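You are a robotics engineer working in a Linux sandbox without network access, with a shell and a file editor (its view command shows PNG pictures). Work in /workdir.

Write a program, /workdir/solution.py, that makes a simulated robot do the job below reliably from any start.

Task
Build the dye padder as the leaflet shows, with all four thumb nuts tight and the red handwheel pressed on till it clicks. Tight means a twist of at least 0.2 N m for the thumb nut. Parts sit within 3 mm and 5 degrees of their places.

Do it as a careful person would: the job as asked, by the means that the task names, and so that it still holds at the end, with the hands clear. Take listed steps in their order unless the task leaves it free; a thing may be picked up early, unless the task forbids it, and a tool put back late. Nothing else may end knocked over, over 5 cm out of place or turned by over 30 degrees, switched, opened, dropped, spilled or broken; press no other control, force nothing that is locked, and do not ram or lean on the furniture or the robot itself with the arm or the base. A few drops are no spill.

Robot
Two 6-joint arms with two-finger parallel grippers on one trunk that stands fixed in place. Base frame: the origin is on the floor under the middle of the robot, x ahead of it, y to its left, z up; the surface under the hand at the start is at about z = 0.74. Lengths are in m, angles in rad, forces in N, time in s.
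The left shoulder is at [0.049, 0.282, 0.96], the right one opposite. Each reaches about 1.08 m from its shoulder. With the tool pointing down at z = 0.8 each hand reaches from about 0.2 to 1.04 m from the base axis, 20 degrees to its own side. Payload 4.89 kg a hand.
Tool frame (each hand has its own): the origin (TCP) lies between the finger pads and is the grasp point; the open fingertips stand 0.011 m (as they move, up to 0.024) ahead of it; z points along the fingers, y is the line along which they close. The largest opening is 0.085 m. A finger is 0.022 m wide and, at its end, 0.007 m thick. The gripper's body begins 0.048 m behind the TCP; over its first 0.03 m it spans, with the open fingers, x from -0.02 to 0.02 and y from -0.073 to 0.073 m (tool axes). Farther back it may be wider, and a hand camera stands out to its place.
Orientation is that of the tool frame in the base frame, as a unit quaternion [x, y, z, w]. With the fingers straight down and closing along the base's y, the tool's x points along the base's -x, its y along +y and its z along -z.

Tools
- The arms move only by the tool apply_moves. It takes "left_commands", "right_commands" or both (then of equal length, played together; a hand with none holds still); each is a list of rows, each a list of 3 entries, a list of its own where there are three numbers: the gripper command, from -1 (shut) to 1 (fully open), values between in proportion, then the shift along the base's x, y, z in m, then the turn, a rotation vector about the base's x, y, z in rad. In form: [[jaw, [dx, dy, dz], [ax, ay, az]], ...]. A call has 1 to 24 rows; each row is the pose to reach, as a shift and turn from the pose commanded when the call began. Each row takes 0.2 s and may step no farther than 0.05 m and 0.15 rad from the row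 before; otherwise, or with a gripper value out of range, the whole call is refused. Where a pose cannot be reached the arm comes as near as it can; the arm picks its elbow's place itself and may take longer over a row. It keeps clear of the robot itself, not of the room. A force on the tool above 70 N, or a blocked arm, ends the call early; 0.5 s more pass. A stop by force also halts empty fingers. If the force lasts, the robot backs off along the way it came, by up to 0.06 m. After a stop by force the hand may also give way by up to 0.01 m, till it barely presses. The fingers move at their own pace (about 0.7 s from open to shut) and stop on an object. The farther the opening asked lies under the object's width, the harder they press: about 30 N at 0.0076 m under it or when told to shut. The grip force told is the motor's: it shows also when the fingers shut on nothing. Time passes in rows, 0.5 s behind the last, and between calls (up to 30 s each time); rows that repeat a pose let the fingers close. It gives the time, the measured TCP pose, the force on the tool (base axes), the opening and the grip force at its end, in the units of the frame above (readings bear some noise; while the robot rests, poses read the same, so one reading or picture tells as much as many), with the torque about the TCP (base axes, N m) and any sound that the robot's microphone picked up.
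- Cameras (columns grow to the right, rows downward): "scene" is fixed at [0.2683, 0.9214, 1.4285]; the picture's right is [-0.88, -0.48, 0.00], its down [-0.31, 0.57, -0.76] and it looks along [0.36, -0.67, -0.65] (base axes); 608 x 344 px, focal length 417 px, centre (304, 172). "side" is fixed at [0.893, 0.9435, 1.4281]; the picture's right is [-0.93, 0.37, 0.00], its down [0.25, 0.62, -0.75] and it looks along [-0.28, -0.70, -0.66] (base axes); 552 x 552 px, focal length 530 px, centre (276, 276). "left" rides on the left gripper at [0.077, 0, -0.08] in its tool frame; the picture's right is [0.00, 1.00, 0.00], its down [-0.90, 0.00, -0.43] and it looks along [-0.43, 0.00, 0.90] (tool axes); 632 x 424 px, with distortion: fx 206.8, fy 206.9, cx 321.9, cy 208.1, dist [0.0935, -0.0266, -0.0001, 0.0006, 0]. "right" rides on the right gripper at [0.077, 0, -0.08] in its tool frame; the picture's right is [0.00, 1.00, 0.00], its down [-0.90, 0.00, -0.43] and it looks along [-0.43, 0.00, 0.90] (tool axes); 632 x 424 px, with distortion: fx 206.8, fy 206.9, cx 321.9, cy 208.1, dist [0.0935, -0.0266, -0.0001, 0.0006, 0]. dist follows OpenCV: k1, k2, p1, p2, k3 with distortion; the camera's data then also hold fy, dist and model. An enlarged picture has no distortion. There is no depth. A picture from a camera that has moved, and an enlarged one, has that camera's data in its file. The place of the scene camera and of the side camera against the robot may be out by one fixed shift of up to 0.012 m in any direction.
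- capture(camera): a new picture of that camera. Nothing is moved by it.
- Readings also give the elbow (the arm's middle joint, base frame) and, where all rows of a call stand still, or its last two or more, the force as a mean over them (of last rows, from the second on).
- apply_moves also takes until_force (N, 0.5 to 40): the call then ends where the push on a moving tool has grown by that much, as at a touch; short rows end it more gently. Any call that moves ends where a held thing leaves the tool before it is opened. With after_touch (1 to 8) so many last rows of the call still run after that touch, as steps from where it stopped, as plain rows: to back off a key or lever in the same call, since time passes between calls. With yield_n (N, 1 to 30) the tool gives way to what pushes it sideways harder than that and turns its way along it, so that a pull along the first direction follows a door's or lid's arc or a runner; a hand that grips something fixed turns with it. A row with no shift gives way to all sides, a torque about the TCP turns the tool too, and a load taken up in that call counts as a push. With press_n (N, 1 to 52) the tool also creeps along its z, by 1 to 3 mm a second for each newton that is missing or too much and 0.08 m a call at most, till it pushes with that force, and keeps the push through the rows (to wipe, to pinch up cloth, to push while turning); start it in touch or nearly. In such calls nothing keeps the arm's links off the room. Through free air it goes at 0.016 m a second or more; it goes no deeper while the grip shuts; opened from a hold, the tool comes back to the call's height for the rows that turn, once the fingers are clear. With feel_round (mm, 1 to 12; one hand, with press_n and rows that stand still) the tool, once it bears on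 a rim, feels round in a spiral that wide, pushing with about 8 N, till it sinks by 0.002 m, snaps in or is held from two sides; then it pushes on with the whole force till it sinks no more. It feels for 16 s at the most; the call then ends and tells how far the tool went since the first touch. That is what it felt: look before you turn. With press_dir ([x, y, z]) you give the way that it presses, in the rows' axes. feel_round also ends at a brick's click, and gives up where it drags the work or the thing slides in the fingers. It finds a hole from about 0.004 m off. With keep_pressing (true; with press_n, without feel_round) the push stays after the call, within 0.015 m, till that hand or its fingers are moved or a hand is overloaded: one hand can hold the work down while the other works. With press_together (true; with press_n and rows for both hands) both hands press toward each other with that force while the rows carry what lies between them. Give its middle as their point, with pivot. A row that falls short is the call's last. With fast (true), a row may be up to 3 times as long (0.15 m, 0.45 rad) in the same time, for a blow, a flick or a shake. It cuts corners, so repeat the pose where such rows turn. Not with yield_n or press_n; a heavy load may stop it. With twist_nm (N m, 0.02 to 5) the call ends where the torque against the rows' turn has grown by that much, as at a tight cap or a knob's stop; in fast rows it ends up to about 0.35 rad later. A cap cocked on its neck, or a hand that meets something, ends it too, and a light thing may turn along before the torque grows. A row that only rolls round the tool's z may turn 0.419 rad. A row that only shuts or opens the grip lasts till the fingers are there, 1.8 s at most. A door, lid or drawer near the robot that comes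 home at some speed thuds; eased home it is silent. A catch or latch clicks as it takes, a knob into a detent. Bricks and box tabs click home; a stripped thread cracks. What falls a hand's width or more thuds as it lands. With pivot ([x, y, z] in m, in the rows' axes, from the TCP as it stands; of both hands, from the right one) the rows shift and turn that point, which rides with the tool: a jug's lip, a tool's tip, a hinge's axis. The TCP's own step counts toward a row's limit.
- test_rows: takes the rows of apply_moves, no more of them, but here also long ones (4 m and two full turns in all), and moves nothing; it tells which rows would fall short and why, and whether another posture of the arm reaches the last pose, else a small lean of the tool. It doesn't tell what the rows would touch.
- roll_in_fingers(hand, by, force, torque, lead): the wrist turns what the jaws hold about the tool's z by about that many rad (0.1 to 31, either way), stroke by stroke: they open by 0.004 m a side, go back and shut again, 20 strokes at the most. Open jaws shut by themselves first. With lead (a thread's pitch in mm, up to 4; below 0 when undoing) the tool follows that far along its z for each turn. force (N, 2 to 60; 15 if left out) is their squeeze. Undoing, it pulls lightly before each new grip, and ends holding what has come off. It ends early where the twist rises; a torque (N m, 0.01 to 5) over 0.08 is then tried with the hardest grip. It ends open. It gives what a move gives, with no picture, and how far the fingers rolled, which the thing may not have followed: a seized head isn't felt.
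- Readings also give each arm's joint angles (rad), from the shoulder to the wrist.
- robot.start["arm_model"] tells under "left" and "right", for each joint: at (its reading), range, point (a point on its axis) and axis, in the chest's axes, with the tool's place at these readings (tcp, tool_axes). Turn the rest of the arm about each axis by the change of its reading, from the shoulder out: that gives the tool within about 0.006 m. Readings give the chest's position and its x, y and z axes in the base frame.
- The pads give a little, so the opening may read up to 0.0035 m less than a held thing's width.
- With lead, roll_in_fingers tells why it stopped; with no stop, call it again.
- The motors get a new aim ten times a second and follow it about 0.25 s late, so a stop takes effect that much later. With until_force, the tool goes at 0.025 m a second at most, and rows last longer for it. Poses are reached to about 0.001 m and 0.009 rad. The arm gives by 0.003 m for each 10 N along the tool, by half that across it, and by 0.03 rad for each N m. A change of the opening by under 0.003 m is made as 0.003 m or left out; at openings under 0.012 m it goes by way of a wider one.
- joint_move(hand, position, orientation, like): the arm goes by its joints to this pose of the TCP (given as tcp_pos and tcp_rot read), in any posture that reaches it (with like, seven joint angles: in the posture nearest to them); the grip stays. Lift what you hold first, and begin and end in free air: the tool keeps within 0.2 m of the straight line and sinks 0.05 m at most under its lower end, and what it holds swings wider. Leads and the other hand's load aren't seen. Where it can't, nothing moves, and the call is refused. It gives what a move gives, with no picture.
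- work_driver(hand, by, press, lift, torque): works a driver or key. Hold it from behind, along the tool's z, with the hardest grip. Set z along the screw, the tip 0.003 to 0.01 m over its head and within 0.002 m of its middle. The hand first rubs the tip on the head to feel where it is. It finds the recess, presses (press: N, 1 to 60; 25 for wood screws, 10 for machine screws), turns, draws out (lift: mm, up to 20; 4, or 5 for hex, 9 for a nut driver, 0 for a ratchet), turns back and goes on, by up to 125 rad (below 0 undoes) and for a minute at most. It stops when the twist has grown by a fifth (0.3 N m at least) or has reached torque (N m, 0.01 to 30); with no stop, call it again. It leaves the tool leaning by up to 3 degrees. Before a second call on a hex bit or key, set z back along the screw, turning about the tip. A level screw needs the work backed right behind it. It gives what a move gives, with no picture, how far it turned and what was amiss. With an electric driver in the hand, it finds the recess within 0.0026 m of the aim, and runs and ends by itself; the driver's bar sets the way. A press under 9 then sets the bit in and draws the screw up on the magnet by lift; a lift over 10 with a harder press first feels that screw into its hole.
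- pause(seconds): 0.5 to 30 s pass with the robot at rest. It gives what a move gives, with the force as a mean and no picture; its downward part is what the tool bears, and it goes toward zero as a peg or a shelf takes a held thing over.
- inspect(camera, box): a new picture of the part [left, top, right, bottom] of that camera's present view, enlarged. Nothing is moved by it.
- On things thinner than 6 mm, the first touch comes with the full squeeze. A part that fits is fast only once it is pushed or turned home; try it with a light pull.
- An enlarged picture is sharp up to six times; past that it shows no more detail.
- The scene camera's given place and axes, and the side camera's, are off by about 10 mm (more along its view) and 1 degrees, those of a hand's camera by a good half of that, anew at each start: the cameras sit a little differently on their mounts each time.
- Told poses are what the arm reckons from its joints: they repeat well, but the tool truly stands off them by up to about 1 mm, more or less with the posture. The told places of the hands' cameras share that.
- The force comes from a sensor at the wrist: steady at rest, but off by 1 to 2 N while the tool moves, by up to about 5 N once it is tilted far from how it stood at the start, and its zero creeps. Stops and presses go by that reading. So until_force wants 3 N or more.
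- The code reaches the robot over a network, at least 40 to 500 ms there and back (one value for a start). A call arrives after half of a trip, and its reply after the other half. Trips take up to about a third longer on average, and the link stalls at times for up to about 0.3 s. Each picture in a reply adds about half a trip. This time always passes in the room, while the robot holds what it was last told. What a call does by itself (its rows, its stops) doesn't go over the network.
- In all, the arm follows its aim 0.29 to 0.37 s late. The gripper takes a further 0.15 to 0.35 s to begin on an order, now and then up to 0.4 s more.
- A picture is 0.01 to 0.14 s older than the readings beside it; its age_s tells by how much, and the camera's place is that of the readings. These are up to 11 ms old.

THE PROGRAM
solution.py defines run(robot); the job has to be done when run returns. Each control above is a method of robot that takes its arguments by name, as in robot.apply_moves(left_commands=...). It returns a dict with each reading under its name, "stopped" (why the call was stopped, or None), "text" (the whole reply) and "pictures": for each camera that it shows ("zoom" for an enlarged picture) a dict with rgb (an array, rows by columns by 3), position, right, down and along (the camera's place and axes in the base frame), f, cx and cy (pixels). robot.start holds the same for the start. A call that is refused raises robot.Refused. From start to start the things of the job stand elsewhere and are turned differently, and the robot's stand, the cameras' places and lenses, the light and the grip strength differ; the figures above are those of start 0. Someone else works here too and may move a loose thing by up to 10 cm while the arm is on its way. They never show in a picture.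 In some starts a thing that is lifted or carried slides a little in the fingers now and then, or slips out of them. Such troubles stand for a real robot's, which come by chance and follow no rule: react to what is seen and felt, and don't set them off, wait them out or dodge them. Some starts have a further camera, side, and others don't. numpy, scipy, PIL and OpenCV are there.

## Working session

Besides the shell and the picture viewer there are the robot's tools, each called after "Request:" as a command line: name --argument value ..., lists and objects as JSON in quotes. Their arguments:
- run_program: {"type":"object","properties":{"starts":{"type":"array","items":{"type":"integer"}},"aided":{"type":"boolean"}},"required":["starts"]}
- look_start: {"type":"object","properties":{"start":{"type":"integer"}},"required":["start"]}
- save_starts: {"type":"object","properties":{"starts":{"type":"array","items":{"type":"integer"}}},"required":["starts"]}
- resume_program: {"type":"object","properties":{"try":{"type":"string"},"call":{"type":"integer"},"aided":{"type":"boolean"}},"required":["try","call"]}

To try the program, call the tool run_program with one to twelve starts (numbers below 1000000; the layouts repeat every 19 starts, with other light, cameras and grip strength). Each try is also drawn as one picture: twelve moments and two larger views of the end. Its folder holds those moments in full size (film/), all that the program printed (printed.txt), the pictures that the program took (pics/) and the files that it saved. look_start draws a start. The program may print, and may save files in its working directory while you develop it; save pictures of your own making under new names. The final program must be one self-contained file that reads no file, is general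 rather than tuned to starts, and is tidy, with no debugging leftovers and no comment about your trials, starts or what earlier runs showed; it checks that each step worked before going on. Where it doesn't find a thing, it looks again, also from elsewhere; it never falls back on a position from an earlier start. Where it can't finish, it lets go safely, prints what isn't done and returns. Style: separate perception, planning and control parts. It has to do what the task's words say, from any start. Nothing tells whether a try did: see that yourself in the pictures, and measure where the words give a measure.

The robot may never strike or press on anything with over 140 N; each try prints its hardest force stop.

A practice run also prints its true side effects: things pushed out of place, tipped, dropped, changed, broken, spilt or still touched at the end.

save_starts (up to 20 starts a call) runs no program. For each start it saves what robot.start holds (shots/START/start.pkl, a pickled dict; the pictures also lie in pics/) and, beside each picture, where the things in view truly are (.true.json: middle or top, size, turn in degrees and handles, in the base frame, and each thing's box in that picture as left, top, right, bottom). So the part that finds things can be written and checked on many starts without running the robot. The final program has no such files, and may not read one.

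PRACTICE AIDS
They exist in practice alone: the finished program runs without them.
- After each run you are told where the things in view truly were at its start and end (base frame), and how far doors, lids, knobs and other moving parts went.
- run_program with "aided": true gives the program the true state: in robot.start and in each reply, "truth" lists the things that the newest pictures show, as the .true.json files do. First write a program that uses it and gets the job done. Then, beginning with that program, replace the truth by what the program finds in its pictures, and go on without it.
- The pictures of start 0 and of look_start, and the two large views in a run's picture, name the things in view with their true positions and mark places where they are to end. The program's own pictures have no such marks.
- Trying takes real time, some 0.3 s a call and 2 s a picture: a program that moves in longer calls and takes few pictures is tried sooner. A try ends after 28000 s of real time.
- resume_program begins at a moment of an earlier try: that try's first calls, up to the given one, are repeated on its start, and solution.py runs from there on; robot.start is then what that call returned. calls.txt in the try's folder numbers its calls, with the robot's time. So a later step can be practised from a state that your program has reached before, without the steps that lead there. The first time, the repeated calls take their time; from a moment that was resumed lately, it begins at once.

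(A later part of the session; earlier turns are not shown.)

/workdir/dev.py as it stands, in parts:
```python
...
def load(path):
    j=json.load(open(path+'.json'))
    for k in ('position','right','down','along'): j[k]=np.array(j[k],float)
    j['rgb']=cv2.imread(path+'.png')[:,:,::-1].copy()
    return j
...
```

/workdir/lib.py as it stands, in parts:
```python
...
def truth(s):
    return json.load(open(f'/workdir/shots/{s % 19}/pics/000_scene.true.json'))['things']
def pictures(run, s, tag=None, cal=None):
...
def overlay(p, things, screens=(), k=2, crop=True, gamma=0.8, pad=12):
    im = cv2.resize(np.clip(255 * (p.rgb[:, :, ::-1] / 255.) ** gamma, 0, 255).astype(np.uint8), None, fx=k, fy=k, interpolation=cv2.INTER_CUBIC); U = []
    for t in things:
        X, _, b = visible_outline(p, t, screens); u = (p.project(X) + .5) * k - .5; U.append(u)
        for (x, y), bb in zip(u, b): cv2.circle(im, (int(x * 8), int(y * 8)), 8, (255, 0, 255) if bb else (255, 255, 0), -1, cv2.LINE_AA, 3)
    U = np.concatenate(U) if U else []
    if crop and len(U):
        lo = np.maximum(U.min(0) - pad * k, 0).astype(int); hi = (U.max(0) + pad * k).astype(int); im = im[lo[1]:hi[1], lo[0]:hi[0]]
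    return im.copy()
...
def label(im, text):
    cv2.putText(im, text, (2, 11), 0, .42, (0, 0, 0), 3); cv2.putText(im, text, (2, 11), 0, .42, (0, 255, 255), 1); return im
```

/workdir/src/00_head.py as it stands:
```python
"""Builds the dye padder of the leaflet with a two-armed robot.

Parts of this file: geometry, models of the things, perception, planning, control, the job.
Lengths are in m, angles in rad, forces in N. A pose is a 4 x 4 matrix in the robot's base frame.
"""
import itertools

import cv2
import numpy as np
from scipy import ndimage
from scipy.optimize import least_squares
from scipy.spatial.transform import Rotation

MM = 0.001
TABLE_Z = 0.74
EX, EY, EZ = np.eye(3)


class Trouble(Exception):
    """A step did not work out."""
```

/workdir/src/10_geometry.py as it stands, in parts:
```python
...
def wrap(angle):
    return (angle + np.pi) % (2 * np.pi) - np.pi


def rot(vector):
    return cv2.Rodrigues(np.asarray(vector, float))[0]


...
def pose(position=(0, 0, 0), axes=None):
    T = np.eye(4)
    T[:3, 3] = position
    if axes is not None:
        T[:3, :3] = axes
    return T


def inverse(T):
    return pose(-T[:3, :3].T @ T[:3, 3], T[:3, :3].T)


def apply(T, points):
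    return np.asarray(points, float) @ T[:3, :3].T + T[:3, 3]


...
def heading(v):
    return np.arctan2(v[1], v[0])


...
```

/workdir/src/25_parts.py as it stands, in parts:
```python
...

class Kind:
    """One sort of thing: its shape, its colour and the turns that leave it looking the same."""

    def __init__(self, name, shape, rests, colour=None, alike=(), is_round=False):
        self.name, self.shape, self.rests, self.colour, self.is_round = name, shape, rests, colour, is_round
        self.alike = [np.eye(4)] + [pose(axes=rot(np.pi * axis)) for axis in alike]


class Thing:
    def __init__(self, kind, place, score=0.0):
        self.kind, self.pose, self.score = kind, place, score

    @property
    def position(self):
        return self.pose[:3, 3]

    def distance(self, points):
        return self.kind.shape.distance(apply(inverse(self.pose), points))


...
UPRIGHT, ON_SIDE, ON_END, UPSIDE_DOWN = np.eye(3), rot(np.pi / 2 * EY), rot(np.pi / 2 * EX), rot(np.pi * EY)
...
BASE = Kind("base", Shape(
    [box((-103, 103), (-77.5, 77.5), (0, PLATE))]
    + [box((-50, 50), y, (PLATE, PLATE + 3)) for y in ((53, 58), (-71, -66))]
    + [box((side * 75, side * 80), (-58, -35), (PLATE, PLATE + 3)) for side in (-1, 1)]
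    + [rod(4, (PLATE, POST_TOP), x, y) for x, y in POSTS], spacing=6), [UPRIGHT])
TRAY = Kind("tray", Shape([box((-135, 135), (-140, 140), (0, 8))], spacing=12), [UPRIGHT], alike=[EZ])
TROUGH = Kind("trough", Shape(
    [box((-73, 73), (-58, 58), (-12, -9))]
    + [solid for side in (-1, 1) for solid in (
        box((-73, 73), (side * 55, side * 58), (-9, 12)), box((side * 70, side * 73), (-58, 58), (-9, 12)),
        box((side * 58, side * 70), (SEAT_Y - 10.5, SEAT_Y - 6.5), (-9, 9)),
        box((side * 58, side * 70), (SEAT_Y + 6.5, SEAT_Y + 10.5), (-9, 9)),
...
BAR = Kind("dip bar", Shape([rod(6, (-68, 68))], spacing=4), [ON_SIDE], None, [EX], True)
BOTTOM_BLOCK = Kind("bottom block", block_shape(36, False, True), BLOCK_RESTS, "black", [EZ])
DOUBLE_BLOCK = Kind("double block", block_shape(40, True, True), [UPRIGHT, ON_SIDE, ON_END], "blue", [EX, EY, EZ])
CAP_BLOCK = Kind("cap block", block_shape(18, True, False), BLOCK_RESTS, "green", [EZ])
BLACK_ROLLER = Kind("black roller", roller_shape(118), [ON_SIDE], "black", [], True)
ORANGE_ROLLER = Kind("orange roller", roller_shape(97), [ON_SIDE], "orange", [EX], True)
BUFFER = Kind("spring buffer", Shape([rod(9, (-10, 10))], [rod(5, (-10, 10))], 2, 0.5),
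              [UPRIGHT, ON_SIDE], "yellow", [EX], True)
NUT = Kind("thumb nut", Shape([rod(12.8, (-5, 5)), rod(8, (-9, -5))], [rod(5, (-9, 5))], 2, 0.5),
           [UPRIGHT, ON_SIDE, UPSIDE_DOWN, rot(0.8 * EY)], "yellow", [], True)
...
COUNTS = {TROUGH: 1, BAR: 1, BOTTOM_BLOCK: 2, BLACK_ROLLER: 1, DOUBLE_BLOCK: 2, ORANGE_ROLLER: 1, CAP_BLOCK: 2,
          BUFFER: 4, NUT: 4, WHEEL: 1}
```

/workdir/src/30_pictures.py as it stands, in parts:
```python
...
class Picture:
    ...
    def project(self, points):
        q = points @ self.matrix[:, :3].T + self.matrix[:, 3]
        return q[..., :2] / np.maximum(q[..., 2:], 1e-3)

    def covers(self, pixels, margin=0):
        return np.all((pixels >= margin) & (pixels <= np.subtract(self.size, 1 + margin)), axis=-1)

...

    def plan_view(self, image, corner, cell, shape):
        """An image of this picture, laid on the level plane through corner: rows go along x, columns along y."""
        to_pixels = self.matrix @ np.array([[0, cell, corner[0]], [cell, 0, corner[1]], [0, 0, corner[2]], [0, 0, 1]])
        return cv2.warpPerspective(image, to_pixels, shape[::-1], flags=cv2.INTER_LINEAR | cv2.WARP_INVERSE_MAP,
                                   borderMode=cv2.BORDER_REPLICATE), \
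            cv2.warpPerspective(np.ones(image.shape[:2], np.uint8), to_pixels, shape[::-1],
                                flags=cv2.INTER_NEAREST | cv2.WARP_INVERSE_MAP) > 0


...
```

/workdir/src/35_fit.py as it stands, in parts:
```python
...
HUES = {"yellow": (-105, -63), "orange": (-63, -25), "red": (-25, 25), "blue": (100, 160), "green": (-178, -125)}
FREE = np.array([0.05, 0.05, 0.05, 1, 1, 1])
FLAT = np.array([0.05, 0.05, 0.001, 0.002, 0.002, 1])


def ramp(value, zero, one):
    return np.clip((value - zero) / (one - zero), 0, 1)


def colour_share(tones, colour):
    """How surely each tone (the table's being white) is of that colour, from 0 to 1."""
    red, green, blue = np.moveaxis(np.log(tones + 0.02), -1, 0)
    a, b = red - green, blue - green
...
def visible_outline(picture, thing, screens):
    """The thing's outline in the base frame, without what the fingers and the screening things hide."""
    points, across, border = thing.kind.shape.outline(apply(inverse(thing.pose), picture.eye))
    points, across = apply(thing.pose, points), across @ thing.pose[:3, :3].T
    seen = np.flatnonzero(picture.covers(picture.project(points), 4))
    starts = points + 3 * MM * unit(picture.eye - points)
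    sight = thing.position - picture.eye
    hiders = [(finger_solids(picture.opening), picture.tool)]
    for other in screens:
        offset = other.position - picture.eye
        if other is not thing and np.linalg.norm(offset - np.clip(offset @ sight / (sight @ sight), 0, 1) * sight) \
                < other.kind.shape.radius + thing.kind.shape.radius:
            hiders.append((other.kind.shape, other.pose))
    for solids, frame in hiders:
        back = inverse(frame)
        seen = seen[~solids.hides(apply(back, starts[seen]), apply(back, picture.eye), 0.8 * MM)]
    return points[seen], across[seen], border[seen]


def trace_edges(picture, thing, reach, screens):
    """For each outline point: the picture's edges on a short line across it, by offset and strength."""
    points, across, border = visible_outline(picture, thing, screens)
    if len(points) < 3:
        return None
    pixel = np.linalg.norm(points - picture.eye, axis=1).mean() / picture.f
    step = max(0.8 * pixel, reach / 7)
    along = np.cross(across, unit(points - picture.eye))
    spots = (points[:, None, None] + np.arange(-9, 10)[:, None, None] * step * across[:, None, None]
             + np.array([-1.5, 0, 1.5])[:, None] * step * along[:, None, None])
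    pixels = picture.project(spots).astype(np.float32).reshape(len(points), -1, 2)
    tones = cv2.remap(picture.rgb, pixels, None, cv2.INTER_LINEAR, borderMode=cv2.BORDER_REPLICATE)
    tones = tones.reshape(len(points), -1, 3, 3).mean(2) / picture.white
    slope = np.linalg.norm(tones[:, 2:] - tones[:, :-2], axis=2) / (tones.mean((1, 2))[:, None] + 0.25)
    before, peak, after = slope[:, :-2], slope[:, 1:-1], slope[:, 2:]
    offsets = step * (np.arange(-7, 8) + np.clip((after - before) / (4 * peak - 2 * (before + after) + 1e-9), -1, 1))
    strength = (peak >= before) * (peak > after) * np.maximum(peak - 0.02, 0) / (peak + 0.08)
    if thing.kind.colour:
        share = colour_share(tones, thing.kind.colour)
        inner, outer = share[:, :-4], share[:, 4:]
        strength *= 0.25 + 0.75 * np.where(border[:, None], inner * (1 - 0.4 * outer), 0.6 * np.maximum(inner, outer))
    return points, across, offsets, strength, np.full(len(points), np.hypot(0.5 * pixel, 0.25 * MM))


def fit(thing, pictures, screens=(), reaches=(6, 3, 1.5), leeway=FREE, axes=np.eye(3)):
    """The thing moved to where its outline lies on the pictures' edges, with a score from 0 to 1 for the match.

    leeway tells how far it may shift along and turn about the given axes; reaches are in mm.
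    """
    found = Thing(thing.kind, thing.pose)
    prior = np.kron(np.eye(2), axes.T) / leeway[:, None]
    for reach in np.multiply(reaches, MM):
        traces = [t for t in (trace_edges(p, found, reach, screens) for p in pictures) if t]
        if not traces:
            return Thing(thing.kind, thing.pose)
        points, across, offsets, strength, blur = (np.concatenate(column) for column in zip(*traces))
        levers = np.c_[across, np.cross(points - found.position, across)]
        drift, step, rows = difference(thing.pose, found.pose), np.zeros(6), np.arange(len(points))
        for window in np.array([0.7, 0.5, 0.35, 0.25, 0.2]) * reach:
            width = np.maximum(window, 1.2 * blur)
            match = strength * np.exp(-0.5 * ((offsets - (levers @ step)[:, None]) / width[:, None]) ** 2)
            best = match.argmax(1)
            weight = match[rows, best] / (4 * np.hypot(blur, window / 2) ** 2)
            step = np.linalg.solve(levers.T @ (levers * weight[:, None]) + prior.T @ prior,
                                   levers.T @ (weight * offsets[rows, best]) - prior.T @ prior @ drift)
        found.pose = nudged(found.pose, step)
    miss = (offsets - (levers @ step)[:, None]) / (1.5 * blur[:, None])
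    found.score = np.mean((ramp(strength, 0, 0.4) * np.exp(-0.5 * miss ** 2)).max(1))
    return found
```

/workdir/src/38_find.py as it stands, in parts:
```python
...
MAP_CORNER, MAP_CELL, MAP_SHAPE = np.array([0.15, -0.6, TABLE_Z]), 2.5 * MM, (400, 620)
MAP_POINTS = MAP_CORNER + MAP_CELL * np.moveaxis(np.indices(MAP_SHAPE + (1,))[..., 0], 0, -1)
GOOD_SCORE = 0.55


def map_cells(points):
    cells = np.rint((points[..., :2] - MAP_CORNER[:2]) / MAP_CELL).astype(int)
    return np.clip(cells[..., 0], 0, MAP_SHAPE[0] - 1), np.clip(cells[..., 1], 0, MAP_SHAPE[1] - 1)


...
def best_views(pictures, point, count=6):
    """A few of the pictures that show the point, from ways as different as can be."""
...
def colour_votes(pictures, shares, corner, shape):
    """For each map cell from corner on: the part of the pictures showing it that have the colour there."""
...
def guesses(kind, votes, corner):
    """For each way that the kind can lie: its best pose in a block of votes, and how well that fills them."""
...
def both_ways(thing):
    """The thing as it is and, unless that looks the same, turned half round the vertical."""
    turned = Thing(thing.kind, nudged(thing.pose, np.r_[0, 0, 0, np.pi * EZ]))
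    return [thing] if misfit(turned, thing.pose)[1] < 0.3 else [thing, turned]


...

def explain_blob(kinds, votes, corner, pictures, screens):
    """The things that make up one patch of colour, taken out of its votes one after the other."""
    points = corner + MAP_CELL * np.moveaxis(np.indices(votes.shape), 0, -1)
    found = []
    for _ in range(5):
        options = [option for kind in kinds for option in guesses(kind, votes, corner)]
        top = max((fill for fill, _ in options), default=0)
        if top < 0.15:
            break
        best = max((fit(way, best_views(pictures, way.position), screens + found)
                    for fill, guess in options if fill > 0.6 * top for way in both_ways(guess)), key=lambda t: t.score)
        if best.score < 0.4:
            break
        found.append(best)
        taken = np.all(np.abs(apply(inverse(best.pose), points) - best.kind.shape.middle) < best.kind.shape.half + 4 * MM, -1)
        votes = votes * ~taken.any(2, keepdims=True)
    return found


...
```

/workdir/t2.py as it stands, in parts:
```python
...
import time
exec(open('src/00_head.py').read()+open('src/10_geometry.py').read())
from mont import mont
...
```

View /workdir/v/a.png

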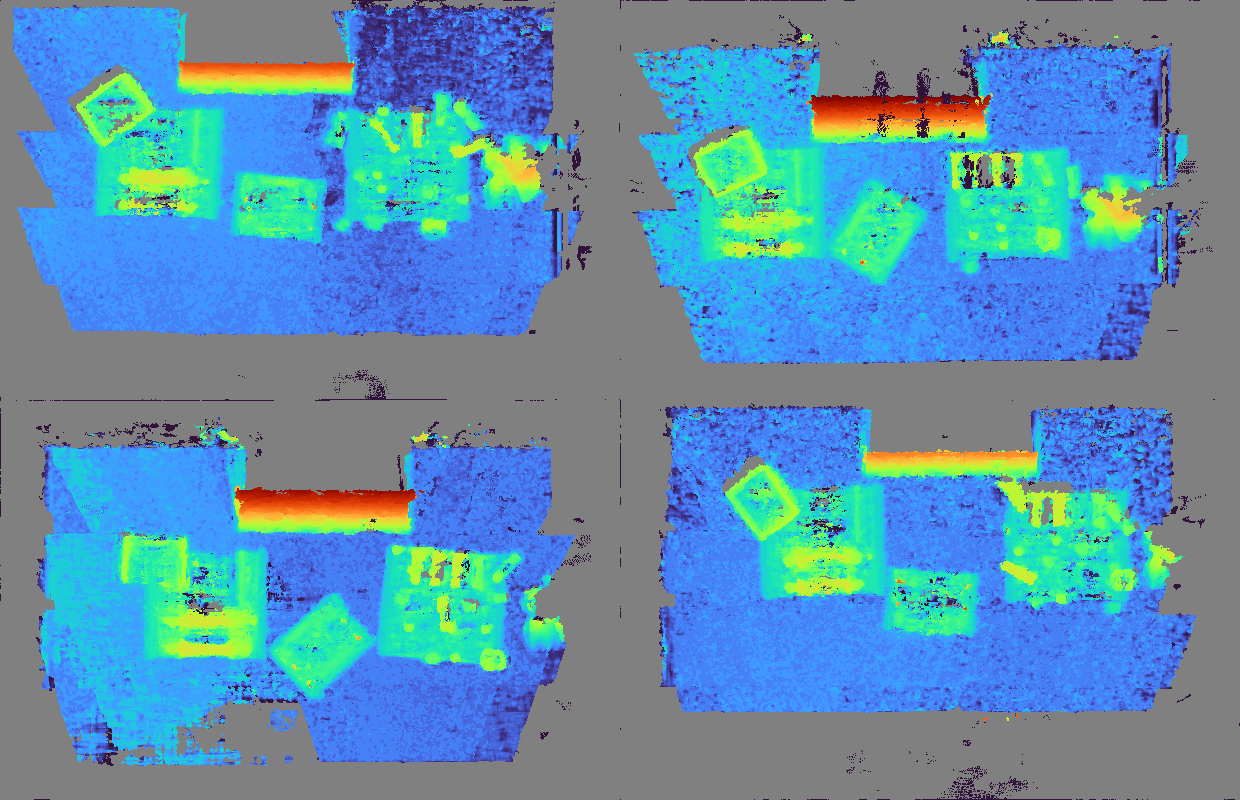

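```bash
cd /workdir && python3 - <<'EOF'
s=open('src/38_find.py').read()
a=s.index('def explain_blob')
s=s[:a]+'''def is_possible(thing, others):
    """Whether the thing rests near the table, in full view, without reaching into it or into another thing."""
    points = thing.hull()
    if not TABLE_Z - 4 * MM < points[:, 2].min() < TABLE_Z + 30 * MM or thing.seen < 0.35:
        return False
    return all(min(other.distance(points).min(), thing.distance(other.hull()).min()) > -3.5 * MM
               for other in others if other.is_near(thing.position, thing.kind.shape.radius))


def explain_blob(kinds, votes, corner, pictures, screens):
    """The things that make up one patch of colour, taken out of its votes one after the other."""
    points = corner + MAP_CELL * np.moveaxis(np.indices(votes.shape), 0, -1)
    found = []
    for _ in range(5):
        area = np.sum(votes.max(2) > 0.5) * MAP_CELL ** 2
        options = [option for kind in kinds if area > np.prod(np.sort(kind.shape.half)[::2])
                   for option in guesses(kind, votes, corner)]
        enough = max([0.15] + [0.6 * fill for fill, _ in options])
        fits = [fit(way, best_views(pictures, way.position), screens + found)
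                for fill, guess in options if fill > enough for way in both_ways(guess)]
        fits = [thing for thing in fits if thing.score > GOOD_SCORE and is_possible(thing, screens + found)]
        if not fits:
            break
        found.append(max(fits, key=lambda thing: thing.score + 3 * thing.kind.shape.radius))
        shape = found[-1].kind.shape
        taken = np.all(np.abs(apply(inverse(found[-1].pose), points) - shape.middle) < shape.half + 4 * MM, axis=-1)
        votes = votes * ~taken.any(2, keepdims=True)
    return found


def find_coloured(kinds, pictures, region, screens):
    """Things of the given kinds, all of one colour, within a region of the map."""
    shares = [p.colour_share(kinds[0].colour) for p in pictures]
    seeds = np.max([colour_votes(pictures, shares, MAP_CORNER + up * MM * EZ, MAP_SHAPE) for up in (12, 30)], axis=0)
    labels, _ = ndimage.label(ndimage.binary_dilation(ndimage.binary_opening((seeds > 0.6) & region), iterations=3))
    found = []
    for number, window in enumerate(ndimage.find_objects(labels), 1):
        inside, corner = labels[window] == number, MAP_POINTS[window][0, 0]
        near = [n for n, p in enumerate(pictures) if p.covers(p.project(MAP_POINTS[window][::4, ::4])).any()]
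        votes = np.stack([colour_votes([pictures[n] for n in near], [shares[n] for n in near],
                                       corner + up * MAP_CELL * EZ, inside.shape) for up in range(38)], axis=2)
        found += explain_blob(kinds, ramp(votes, 0.4, 0.9) * inside[..., None], corner, pictures, screens + found)
    return found


def edge_field(pictures, height):
    """For each map cell at that height: the strength of its edge, with twice the edge's angle as its phase."""
    total, count = np.zeros(MAP_SHAPE + (2,), np.float32), np.zeros(MAP_SHAPE, np.float32)
    for picture in pictures:
        covered = np.argwhere(picture.covers(picture.project(MAP_POINTS[::8, ::8] + height * EZ))) * 8
        if len(covered) < 50:
            continue
        window = tuple(slice(low, high) for low, high in zip(covered.min(0), covered.max(0)))
        rows, columns = count[window].shape
        grey = np.log(cv2.cvtColor(picture.rgb, cv2.COLOR_RGB2GRAY).astype(np.float32) + 20)
        view, seen = picture.plan_view(grey, MAP_POINTS[window][0, 0] + [-MAP_CELL / 4, -MAP_CELL / 4, height],
                                       MAP_CELL / 2, (2 * rows, 2 * columns))
        x, y = cv2.Sobel(view, -1, 0, 1, scale=0.25), cv2.Sobel(view, -1, 1, 0, scale=0.25)
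        field = np.dstack([x * x - y * y, 2 * x * y]) / (x * x + y * y + 0.06 ** 2)[..., None]
        total[window] += cv2.resize(field, (columns, rows), interpolation=cv2.INTER_AREA) * seen[::2, ::2, None]
        count[window] += seen[::2, ::2]
    return cv2.GaussianBlur(total / np.maximum(count, 2)[..., None], (0, 0), 0.7).view(np.complex64)[..., 0]


def find_by_edges(kind, height, pictures, region, screens, tries):
    """Things of a kind without a colour of its own that lie level, with their outline that high over the table."""
    rest = kind.rests[0]
    points, across, _ = kind.shape.outline(10 * rest[2])
    points, across = points @ rest.T, across @ rest.T
    top = np.median(points[:, 2])
    points, across = (column[np.abs(points[:, 2] - top) < 7 * MM] for column in (points, across))
    spectrum = fft.fft2(edge_field(pictures, height))
    best, best_yaw = np.zeros(MAP_SHAPE, np.float32), np.zeros(MAP_SHAPE)
    sweep = np.pi if len(kind.alike) > 1 else 2 * np.pi
    for yaw in np.arange(0, sweep, 3 * MM / np.linalg.norm(points[:, :2], axis=1).max()):
        cells = np.rint(points @ rot(yaw * EZ).T / MAP_CELL).astype(int)
        template = np.zeros(MAP_SHAPE, np.complex64)
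        template[cells[:, 0], cells[:, 1]] = np.exp(2j * (np.arctan2(across[:, 1], across[:, 0]) + yaw))
        likeness = fft.ifft2(spectrum * fft.fft2(template).conj()).real
        best_yaw[likeness > best] = yaw
        best = np.maximum(best, likeness)
    best *= region
    peaks = np.argwhere((best == ndimage.maximum_filter(best, 7)) & (best > 0))
    fits = []
    for i, j in sorted(peaks.tolist(), key=lambda cell: -best[tuple(cell)])[:tries]:
        guess = Thing(kind, pose(MAP_POINTS[i, j] + (height - top) * EZ, rot(best_yaw[i, j] * EZ) @ rest))
        views = best_views(pictures, guess.position, 8)
        fits += [fit(way, views, screens, (5, 3, 2), kind.leeway) for way in both_ways(guess)]
    found = []
    for thing in sorted(fits, key=lambda thing: -thing.score):
        if thing.score > GOOD_SCORE and is_possible(thing, screens + found):
            found.append(thing)
    return found


def find_leaflet(heights):
    """The heights of the leaflet's board and of the room behind it; zero elsewhere."""
    tall = heights > TABLE_Z + 0.055
    labels, count = ndimage.label(ndimage.binary_closing(tall, iterations=2))
    widths = [window[1].stop - window[1].start for window in ndimage.find_objects(labels)]
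    if not count or max(widths) * MAP_CELL < 0.25:
        return np.zeros(MAP_SHAPE)
    board = tall & (labels == 1 + np.argmax(widths))
    x, y, z = *MAP_POINTS[board][:, :2].T, heights[board] - TABLE_Z
    plane = least_squares(lambda c: c[0] + c[1] * y + c[2] * z - x, [x.min(), 0, 0.5], loss="cauchy", f_scale=2 * MM)
    left, right = np.percentile(y[np.abs(plane.fun) < 3 * MM], [99.5, 0.5])
    rise = (MAP_POINTS[..., 0] - plane.x[0] - plane.x[1] * MAP_POINTS[..., 1]) / plane.x[2]
    behind = (rise > 0) & (np.abs(MAP_POINTS[..., 1] - (left + right) / 2) < (left - right) / 2 + 5 * MM)
    return behind * (TABLE_Z + np.minimum(rise, LEAFLET_HEIGHT))


def table_top(heights):
    """The map cells that the table covers."""
    labels, _ = ndimage.label(ndimage.binary_opening(np.abs(heights - TABLE_Z) < 4 * MM, iterations=2))
    sizes = np.bincount(labels.ravel())
    bare = (labels > 0) & (sizes[labels] * MAP_CELL ** 2 > 0.02)
    if not bare.any():
        raise Trouble("the table is not to be seen")
    outline = cv2.convexHull(cv2.findNonZero(bare.astype(np.uint8)))
    return cv2.fillConvexPoly(np.zeros(MAP_SHAPE, np.uint8), outline, 1) > 0


def find_parts(kinds, pictures, region, known):
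    """The parts of those kinds that lie in the region, beside the known things."""
    found = []
    for colour in dict.fromkeys(kind.colour for kind in kinds if kind.colour):
        found += find_coloured([kind for kind in COUNTS if kind.colour == colour], pictures, region, known + found)
    if BAR in kinds:
        clear = region & ~footprint([t for t in known + found if t.kind not in (TRAY, BASE, TROUGH)], 4 * MM)
        found += [thing for height in (0.014, 0.006) for thing in find_by_edges(BAR, height, pictures, clear, known + found, 12)]
    return sorted(found, key=lambda thing: -thing.score)


def footprint(things, margin=0.0):
    """The map cells under the things."""
    covered = np.zeros(MAP_SHAPE, np.uint8)
    for thing in things:
        cells = np.column_stack(map_cells(thing.hull())[::-1]).astype(np.int32)
        cv2.fillConvexPoly(covered, cv2.convexHull(cells), 1)
    return cv2.distanceTransform(1 - covered, cv2.DIST_L2, 5) * MAP_CELL <= margin
'''
s=s.replace('GOOD_SCORE = 0.55','GOOD_SCORE = 0.5\nLEAFLET_HEIGHT = 0.275')
open('src/38_find.py','w').write(s)

s=open('src/35_fit.py').read()
s=s.replace('''FREE = np.array([0.05, 0.05, 0.05, 1, 1, 1])
FLAT = np.array([0.05, 0.05, 0.001, 0.002, 0.002, 1])
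''','')
s=s.replace('''    starts = points + 3''','''    in_picture, starts = len(seen), points + 3''')
s=s.replace("    return points[seen], across[seen], border[seen]\n\n\ndef trace","    return points[seen], across[seen], border[seen], in_picture\n\n\ndef trace")
s=s.replace("    points, across, border = visible_outline(picture, thing, screens)","    points, across, border, in_picture = visible_outline(picture, thing, screens)")
s=s.replace("    return points, across, offsets, strength, np.full(len(points), np.hypot(0.5 * pixel, 0.25 * MM))","    return points, across, offsets, strength, np.full(len(points), np.hypot(0.5 * pixel, 0.25 * MM)), [in_picture]")
s=s.replace("offsets, strength, blur = (np","offsets, strength, blur, in_picture = (np")
s=s.replace("    found.score = np.mean((ramp(strength, 0, 0.4) * np.exp(-0.5 * miss ** 2)).max(1))\n","    found.score = np.sum((ramp(strength, 0, 0.45) * np.exp(-0.5 * miss ** 2)).max(1)) / (len(points) + 5)\n    found.seen = len(points) / in_picture.sum()\n")
open('src/35_fit.py','w').write(s)

s=open('src/25_parts.py').read()
s=s.replace('''class Kind:
    """One sort of thing: its shape, its colour and the turns that leave it looking the same."""

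    def __init__(self, name, shape, rests, colour=None, alike=(), is_round=False):
        self.name, self.shape, self.rests, self.colour, self.is_round = name, shape, rests, colour, is_round
''','''FREE = np.array([0.05, 0.05, 0.05, 1, 1, 1])
FLAT = np.array([0.05, 0.05, 0.0003, 0.001, 0.001, 1])


class Kind:
    """One sort of thing: its shape, the ways it can lie, its colour and the half turns that leave it the same."""

    def __init__(self, name, shape, rests, colour=None, alike=(), is_round=False, leeway=FREE):
        self.name, self.shape, self.rests, self.colour, self.is_round = name, shape, rests, colour, is_round
        self.leeway = leeway
''')
s=s.replace('''    def __init__(self, kind, place, score=0.0):
        self.kind, self.pose, self.score = kind, place, score
''','''    """A thing at a pose. A fit adds how well it matched the pictures and which part of its outline was seen."""

    def __init__(self, kind, place):
        self.kind, self.pose, self.score, self.seen = kind, place, 0.0, 0.0
''')
s=s.replace('''    def distance(self, points):''','''    def hull(self):
        return apply(self.pose, self.kind.shape.hull)

    def is_near(self, point, distance):
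        return np.linalg.norm(point - self.position) < distance + self.kind.shape.radius

    def distance(self, points):''')
s=s.replace('spacing=6), [UPRIGHT])','spacing=6), [UPRIGHT], leeway=FLAT)').replace('[UPRIGHT], alike=[EZ])','[UPRIGHT], alike=[EZ], leeway=FLAT)')
open('src/25_parts.py','w').write(s)
s=open('src/30_pictures.py').read()
s=s.replace('''    def plan_view(''','''    def colour_share(self, colour):
        tones = cv2.resize(self.rgb, None, fx=0.5, fy=0.5, interpolation=cv2.INTER_AREA) / self.white.astype(np.float32)
        return cv2.resize(colour_share(tones, colour).astype(np.float32), self.size)

    def plan_view(''')
open('src/30_pictures.py','w').write(s)
s=open('src/00_head.py').read().replace('from scipy import ndimage','from scipy import fft, ndimage'); open('src/00_head.py','w').write(s)
s=open('lib.py').read().replace('X, _, b = visible_outline','X, _, b, _ = visible_outline'); open('lib.py','w').write(s)
EOF
cat > t8.py <<'EOF'
from lib import *
HH=pickle.load(open('heights.pkl','rb'))
NAMES={'padder base':BASE,'dye trough':TROUGH,'dip bar':BAR,'bottom bearing block':BOTTOM_BLOCK,'double bearing block':DOUBLE_BLOCK,'cap bearing block':CAP_BLOCK,'black roller':BLACK_ROLLER,'orange roller':ORANGE_ROLLER,'spring buffer':BUFFER,'thumb nut':NUT}
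def detect(S,H):
    t1=time.time(); region=table_top(H)&(find_leaflet(H)==0)
    K=find_by_edges(BASE,0.012,S,region,[],4)[:1]
    K+=find_by_edges(TRAY,0.008,S,region,K,5)[:2]; t2=time.time()
    F=find_parts(list(COUNTS),S,region,K)
    return K+F,'%.0f+%.0fs'%(t2-t1,time.time()-t2)
if __name__=='__main__':
  for s in map(int,sys.argv[1:]):
    S=pictures('008' if s<10 else '009',s,'survey'); F,tm=detect(S,HH[s]); msg=[]; keep=[]
    for k,n in list(COUNTS.items())+[(BASE,1),(TRAY,2)]:
        f=[t for t in F if t.kind is k]; keep+=f[:n]
        if len(f)<n: msg.append('MISSING %s'%k.name)
        if len(f)>n: msg.append('extra %s %.2f/%.2f (%.0f %.0f)'%(k.name,f[n].score,f[n-1].score,*f[n].position[:2]*1000))
    for t in truth(s):
        k=NAMES[t['name']]; f=[np.linalg.norm(apply(x.pose,k.shape.middle)-t['centre']) for x in keep if x.kind is k]
        if not f or min(f)>0.003: msg.append('OFF %s %s %.0f'%(k.name,t['centre'],min(f+[1])*1000))
        if k is BASE and f and abs(wrap(heading(keep[-3].pose[:3,0])-np.radians(t['yaw'])))>.05: msg.append('YAW')
    lo=sorted(keep,key=lambda t:t.score)[:2]
    print(s,tm,' '.join('%s %.2f'%(t.kind.name,t.score) for t in lo),'|','; '.join(msg),flush=True)
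    pickle.dump([(t.kind.name,t.pose,t.score) for t in keep],open(f'v/things{s}.pkl','wb'))
EOF
(python3 t8.py 10 11 12 13 14 15 16 17 18 > v/o1.txt 2>&1 &) ; python3 t8.py 0 1 2 3 4 5 6 7 8 9; sleep 5; cat v/o1.txt
```

```text
0 3+8s black roller 0.65 tray 0.65 | extra dip bar 0.69/0.81 (746 465); extra thumb nut 0.63/0.83 (876 295); OFF dip bar [0.746, 0.461, 0.754] 219
1 3+7s black roller 0.61 tray 0.61 | extra dip bar 0.62/0.67 (801 620); OFF dip bar [0.703, 0.441, 0.754] 252
2 3+7s spring buffer 0.58 thumb nut 0.61 | extra dip bar 0.61/0.76 (747 506); MISSING black roller; extra thumb nut 0.51/0.61 (870 281); OFF dip bar [0.746, 0.511, 0.754] 221; OFF black roller [0.639, 0.589, 0.77] 1000
3 3+8s tray 0.60 tray 0.66 | extra dip bar 0.66/0.77 (761 459); extra bottom block 0.75/0.83 (713 942); MISSING black roller; extra thumb nut 0.76/0.78 (618 83); OFF dip bar [0.761, 0.458, 0.754] 151; OFF black roller [0.654, 0.538, 0.77] 1000; OFF thumb nut [0.617, 0.082, 0.75] 63
4 3+6s thumb nut 0.57 black roller 0.68 | MISSING trough; extra dip bar 0.73/0.83 (850 652); MISSING bottom block; MISSING double block; MISSING cap block; OFF trough [0.899, 0.677, 0.76] 1000; OFF bottom block [0.884, 0.129, 0.766] 65; OFF double block [0.877, 0.015, 0.768] 1000; OFF double block [0.878, -0.035, 0.768] 1000; OFF cap block [0.881, -0.135, 0.757] 50
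5 3+8s spring buffer 0.55 dip bar 0.56 | extra thumb nut 0.63/0.73 (841 686); OFF dip bar [0.738, 0.509, 0.754] 337
6 3+8s tray 0.58 spring buffer 0.62 | extra dip bar 0.75/0.75 (620 543); MISSING black roller; MISSING spring buffer; extra thumb nut 0.55/0.70 (878 231); OFF dip bar [0.747, 0.456, 0.754] 150; OFF black roller [0.636, 0.53, 0.77] 1000; OFF spring buffer [0.633, 0.091, 0.749] 62; OFF spring buffer [0.694, 0.089, 0.749] 7
7 3+7s tray 0.63 black roller 0.64 | extra dip bar 0.66/0.69 (764 711); OFF dip bar [0.696, 0.461, 0.754] 8
8 3+6s black roller 0.66 orange roller 0.72 | MISSING trough; extra dip bar 0.68/0.75 (848 464); MISSING bottom block; MISSING double block; MISSING cap block; OFF trough [0.875, 0.589, 0.76] 1000; OFF dip bar [0.846, 0.461, 0.754] 91; OFF bottom block [0.901, 0.001, 0.766] 104; OFF double block [0.868, -0.095, 0.768] 80; OFF cap block [0.928, -0.135, 0.755] 1000; OFF cap block [0.903, -0.22, 0.755] 1000
9 3+7s black roller 0.66 orange roller 0.66 | extra dip bar 0.72/0.77 (807 380); extra bottom block 0.71/0.85 (310 514); OFF dip bar [0.804, 0.381, 0.754] 230
10 3+8s spring buffer 0.59 thumb nut 0.60 | extra dip bar 0.70/0.71 (577 -453); MISSING black roller; extra thumb nut 0.58/0.60 (950 661); OFF dip bar [0.8, 0.459, 0.754] 4; OFF black roller [0.696, 0.542, 0.77] 1000
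11 3+8s tray 0.67 black roller 0.68 | extra dip bar 0.78/0.78 (865 617); extra thumb nut 0.73/0.76 (932 660); OFF dip bar [0.836, 0.504, 0.754] 216
12 3+7s tray 0.61 dip bar 0.71 | extra dip bar 0.68/0.71 (670 601); MISSING black roller; OFF dip bar [0.791, 0.506, 0.754] 154; OFF black roller [0.683, 0.585, 0.77] 1000
13 3+7s black roller 0.66 orange roller 0.69 | extra dip bar 0.67/0.72 (859 -403); OFF dip bar [0.702, 0.504, 0.754] 146
14 3+6s black roller 0.60 orange roller 0.60 | MISSING trough; extra dip bar 0.63/0.72 (694 495); MISSING spring buffer; OFF trough [0.733, 0.733, 0.759] 1000; OFF dip bar [0.692, 0.494, 0.754] 234; OFF spring buffer [0.655, -0.181, 0.749] 126
15 3+7s tray 0.60 black roller 0.66 | extra dip bar 0.62/0.82 (887 -407)
16 3+7s tray 0.60 black roller 0.63 | extra dip bar 0.72/0.76 (702 345); MISSING orange roller; OFF orange roller [0.526, 0.433, 0.77] 1000
17 3+8s tray 0.63 tray 0.64 | extra dip bar 0.80/0.85 (871 637); extra thumb nut 0.54/0.68 (971 607); OFF dip bar [0.859, 0.357, 0.754] 276; OFF thumb nut [0.821, -0.019, 0.75] 4
18 3+8s thumb nut 0.56 spring buffer 0.56 | extra dip bar 0.76/0.79 (707 564); OFF dip bar [0.703, 0.388, 0.754] 10; OFF spring buffer [0.645, 0.045, 0.749] 5
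```

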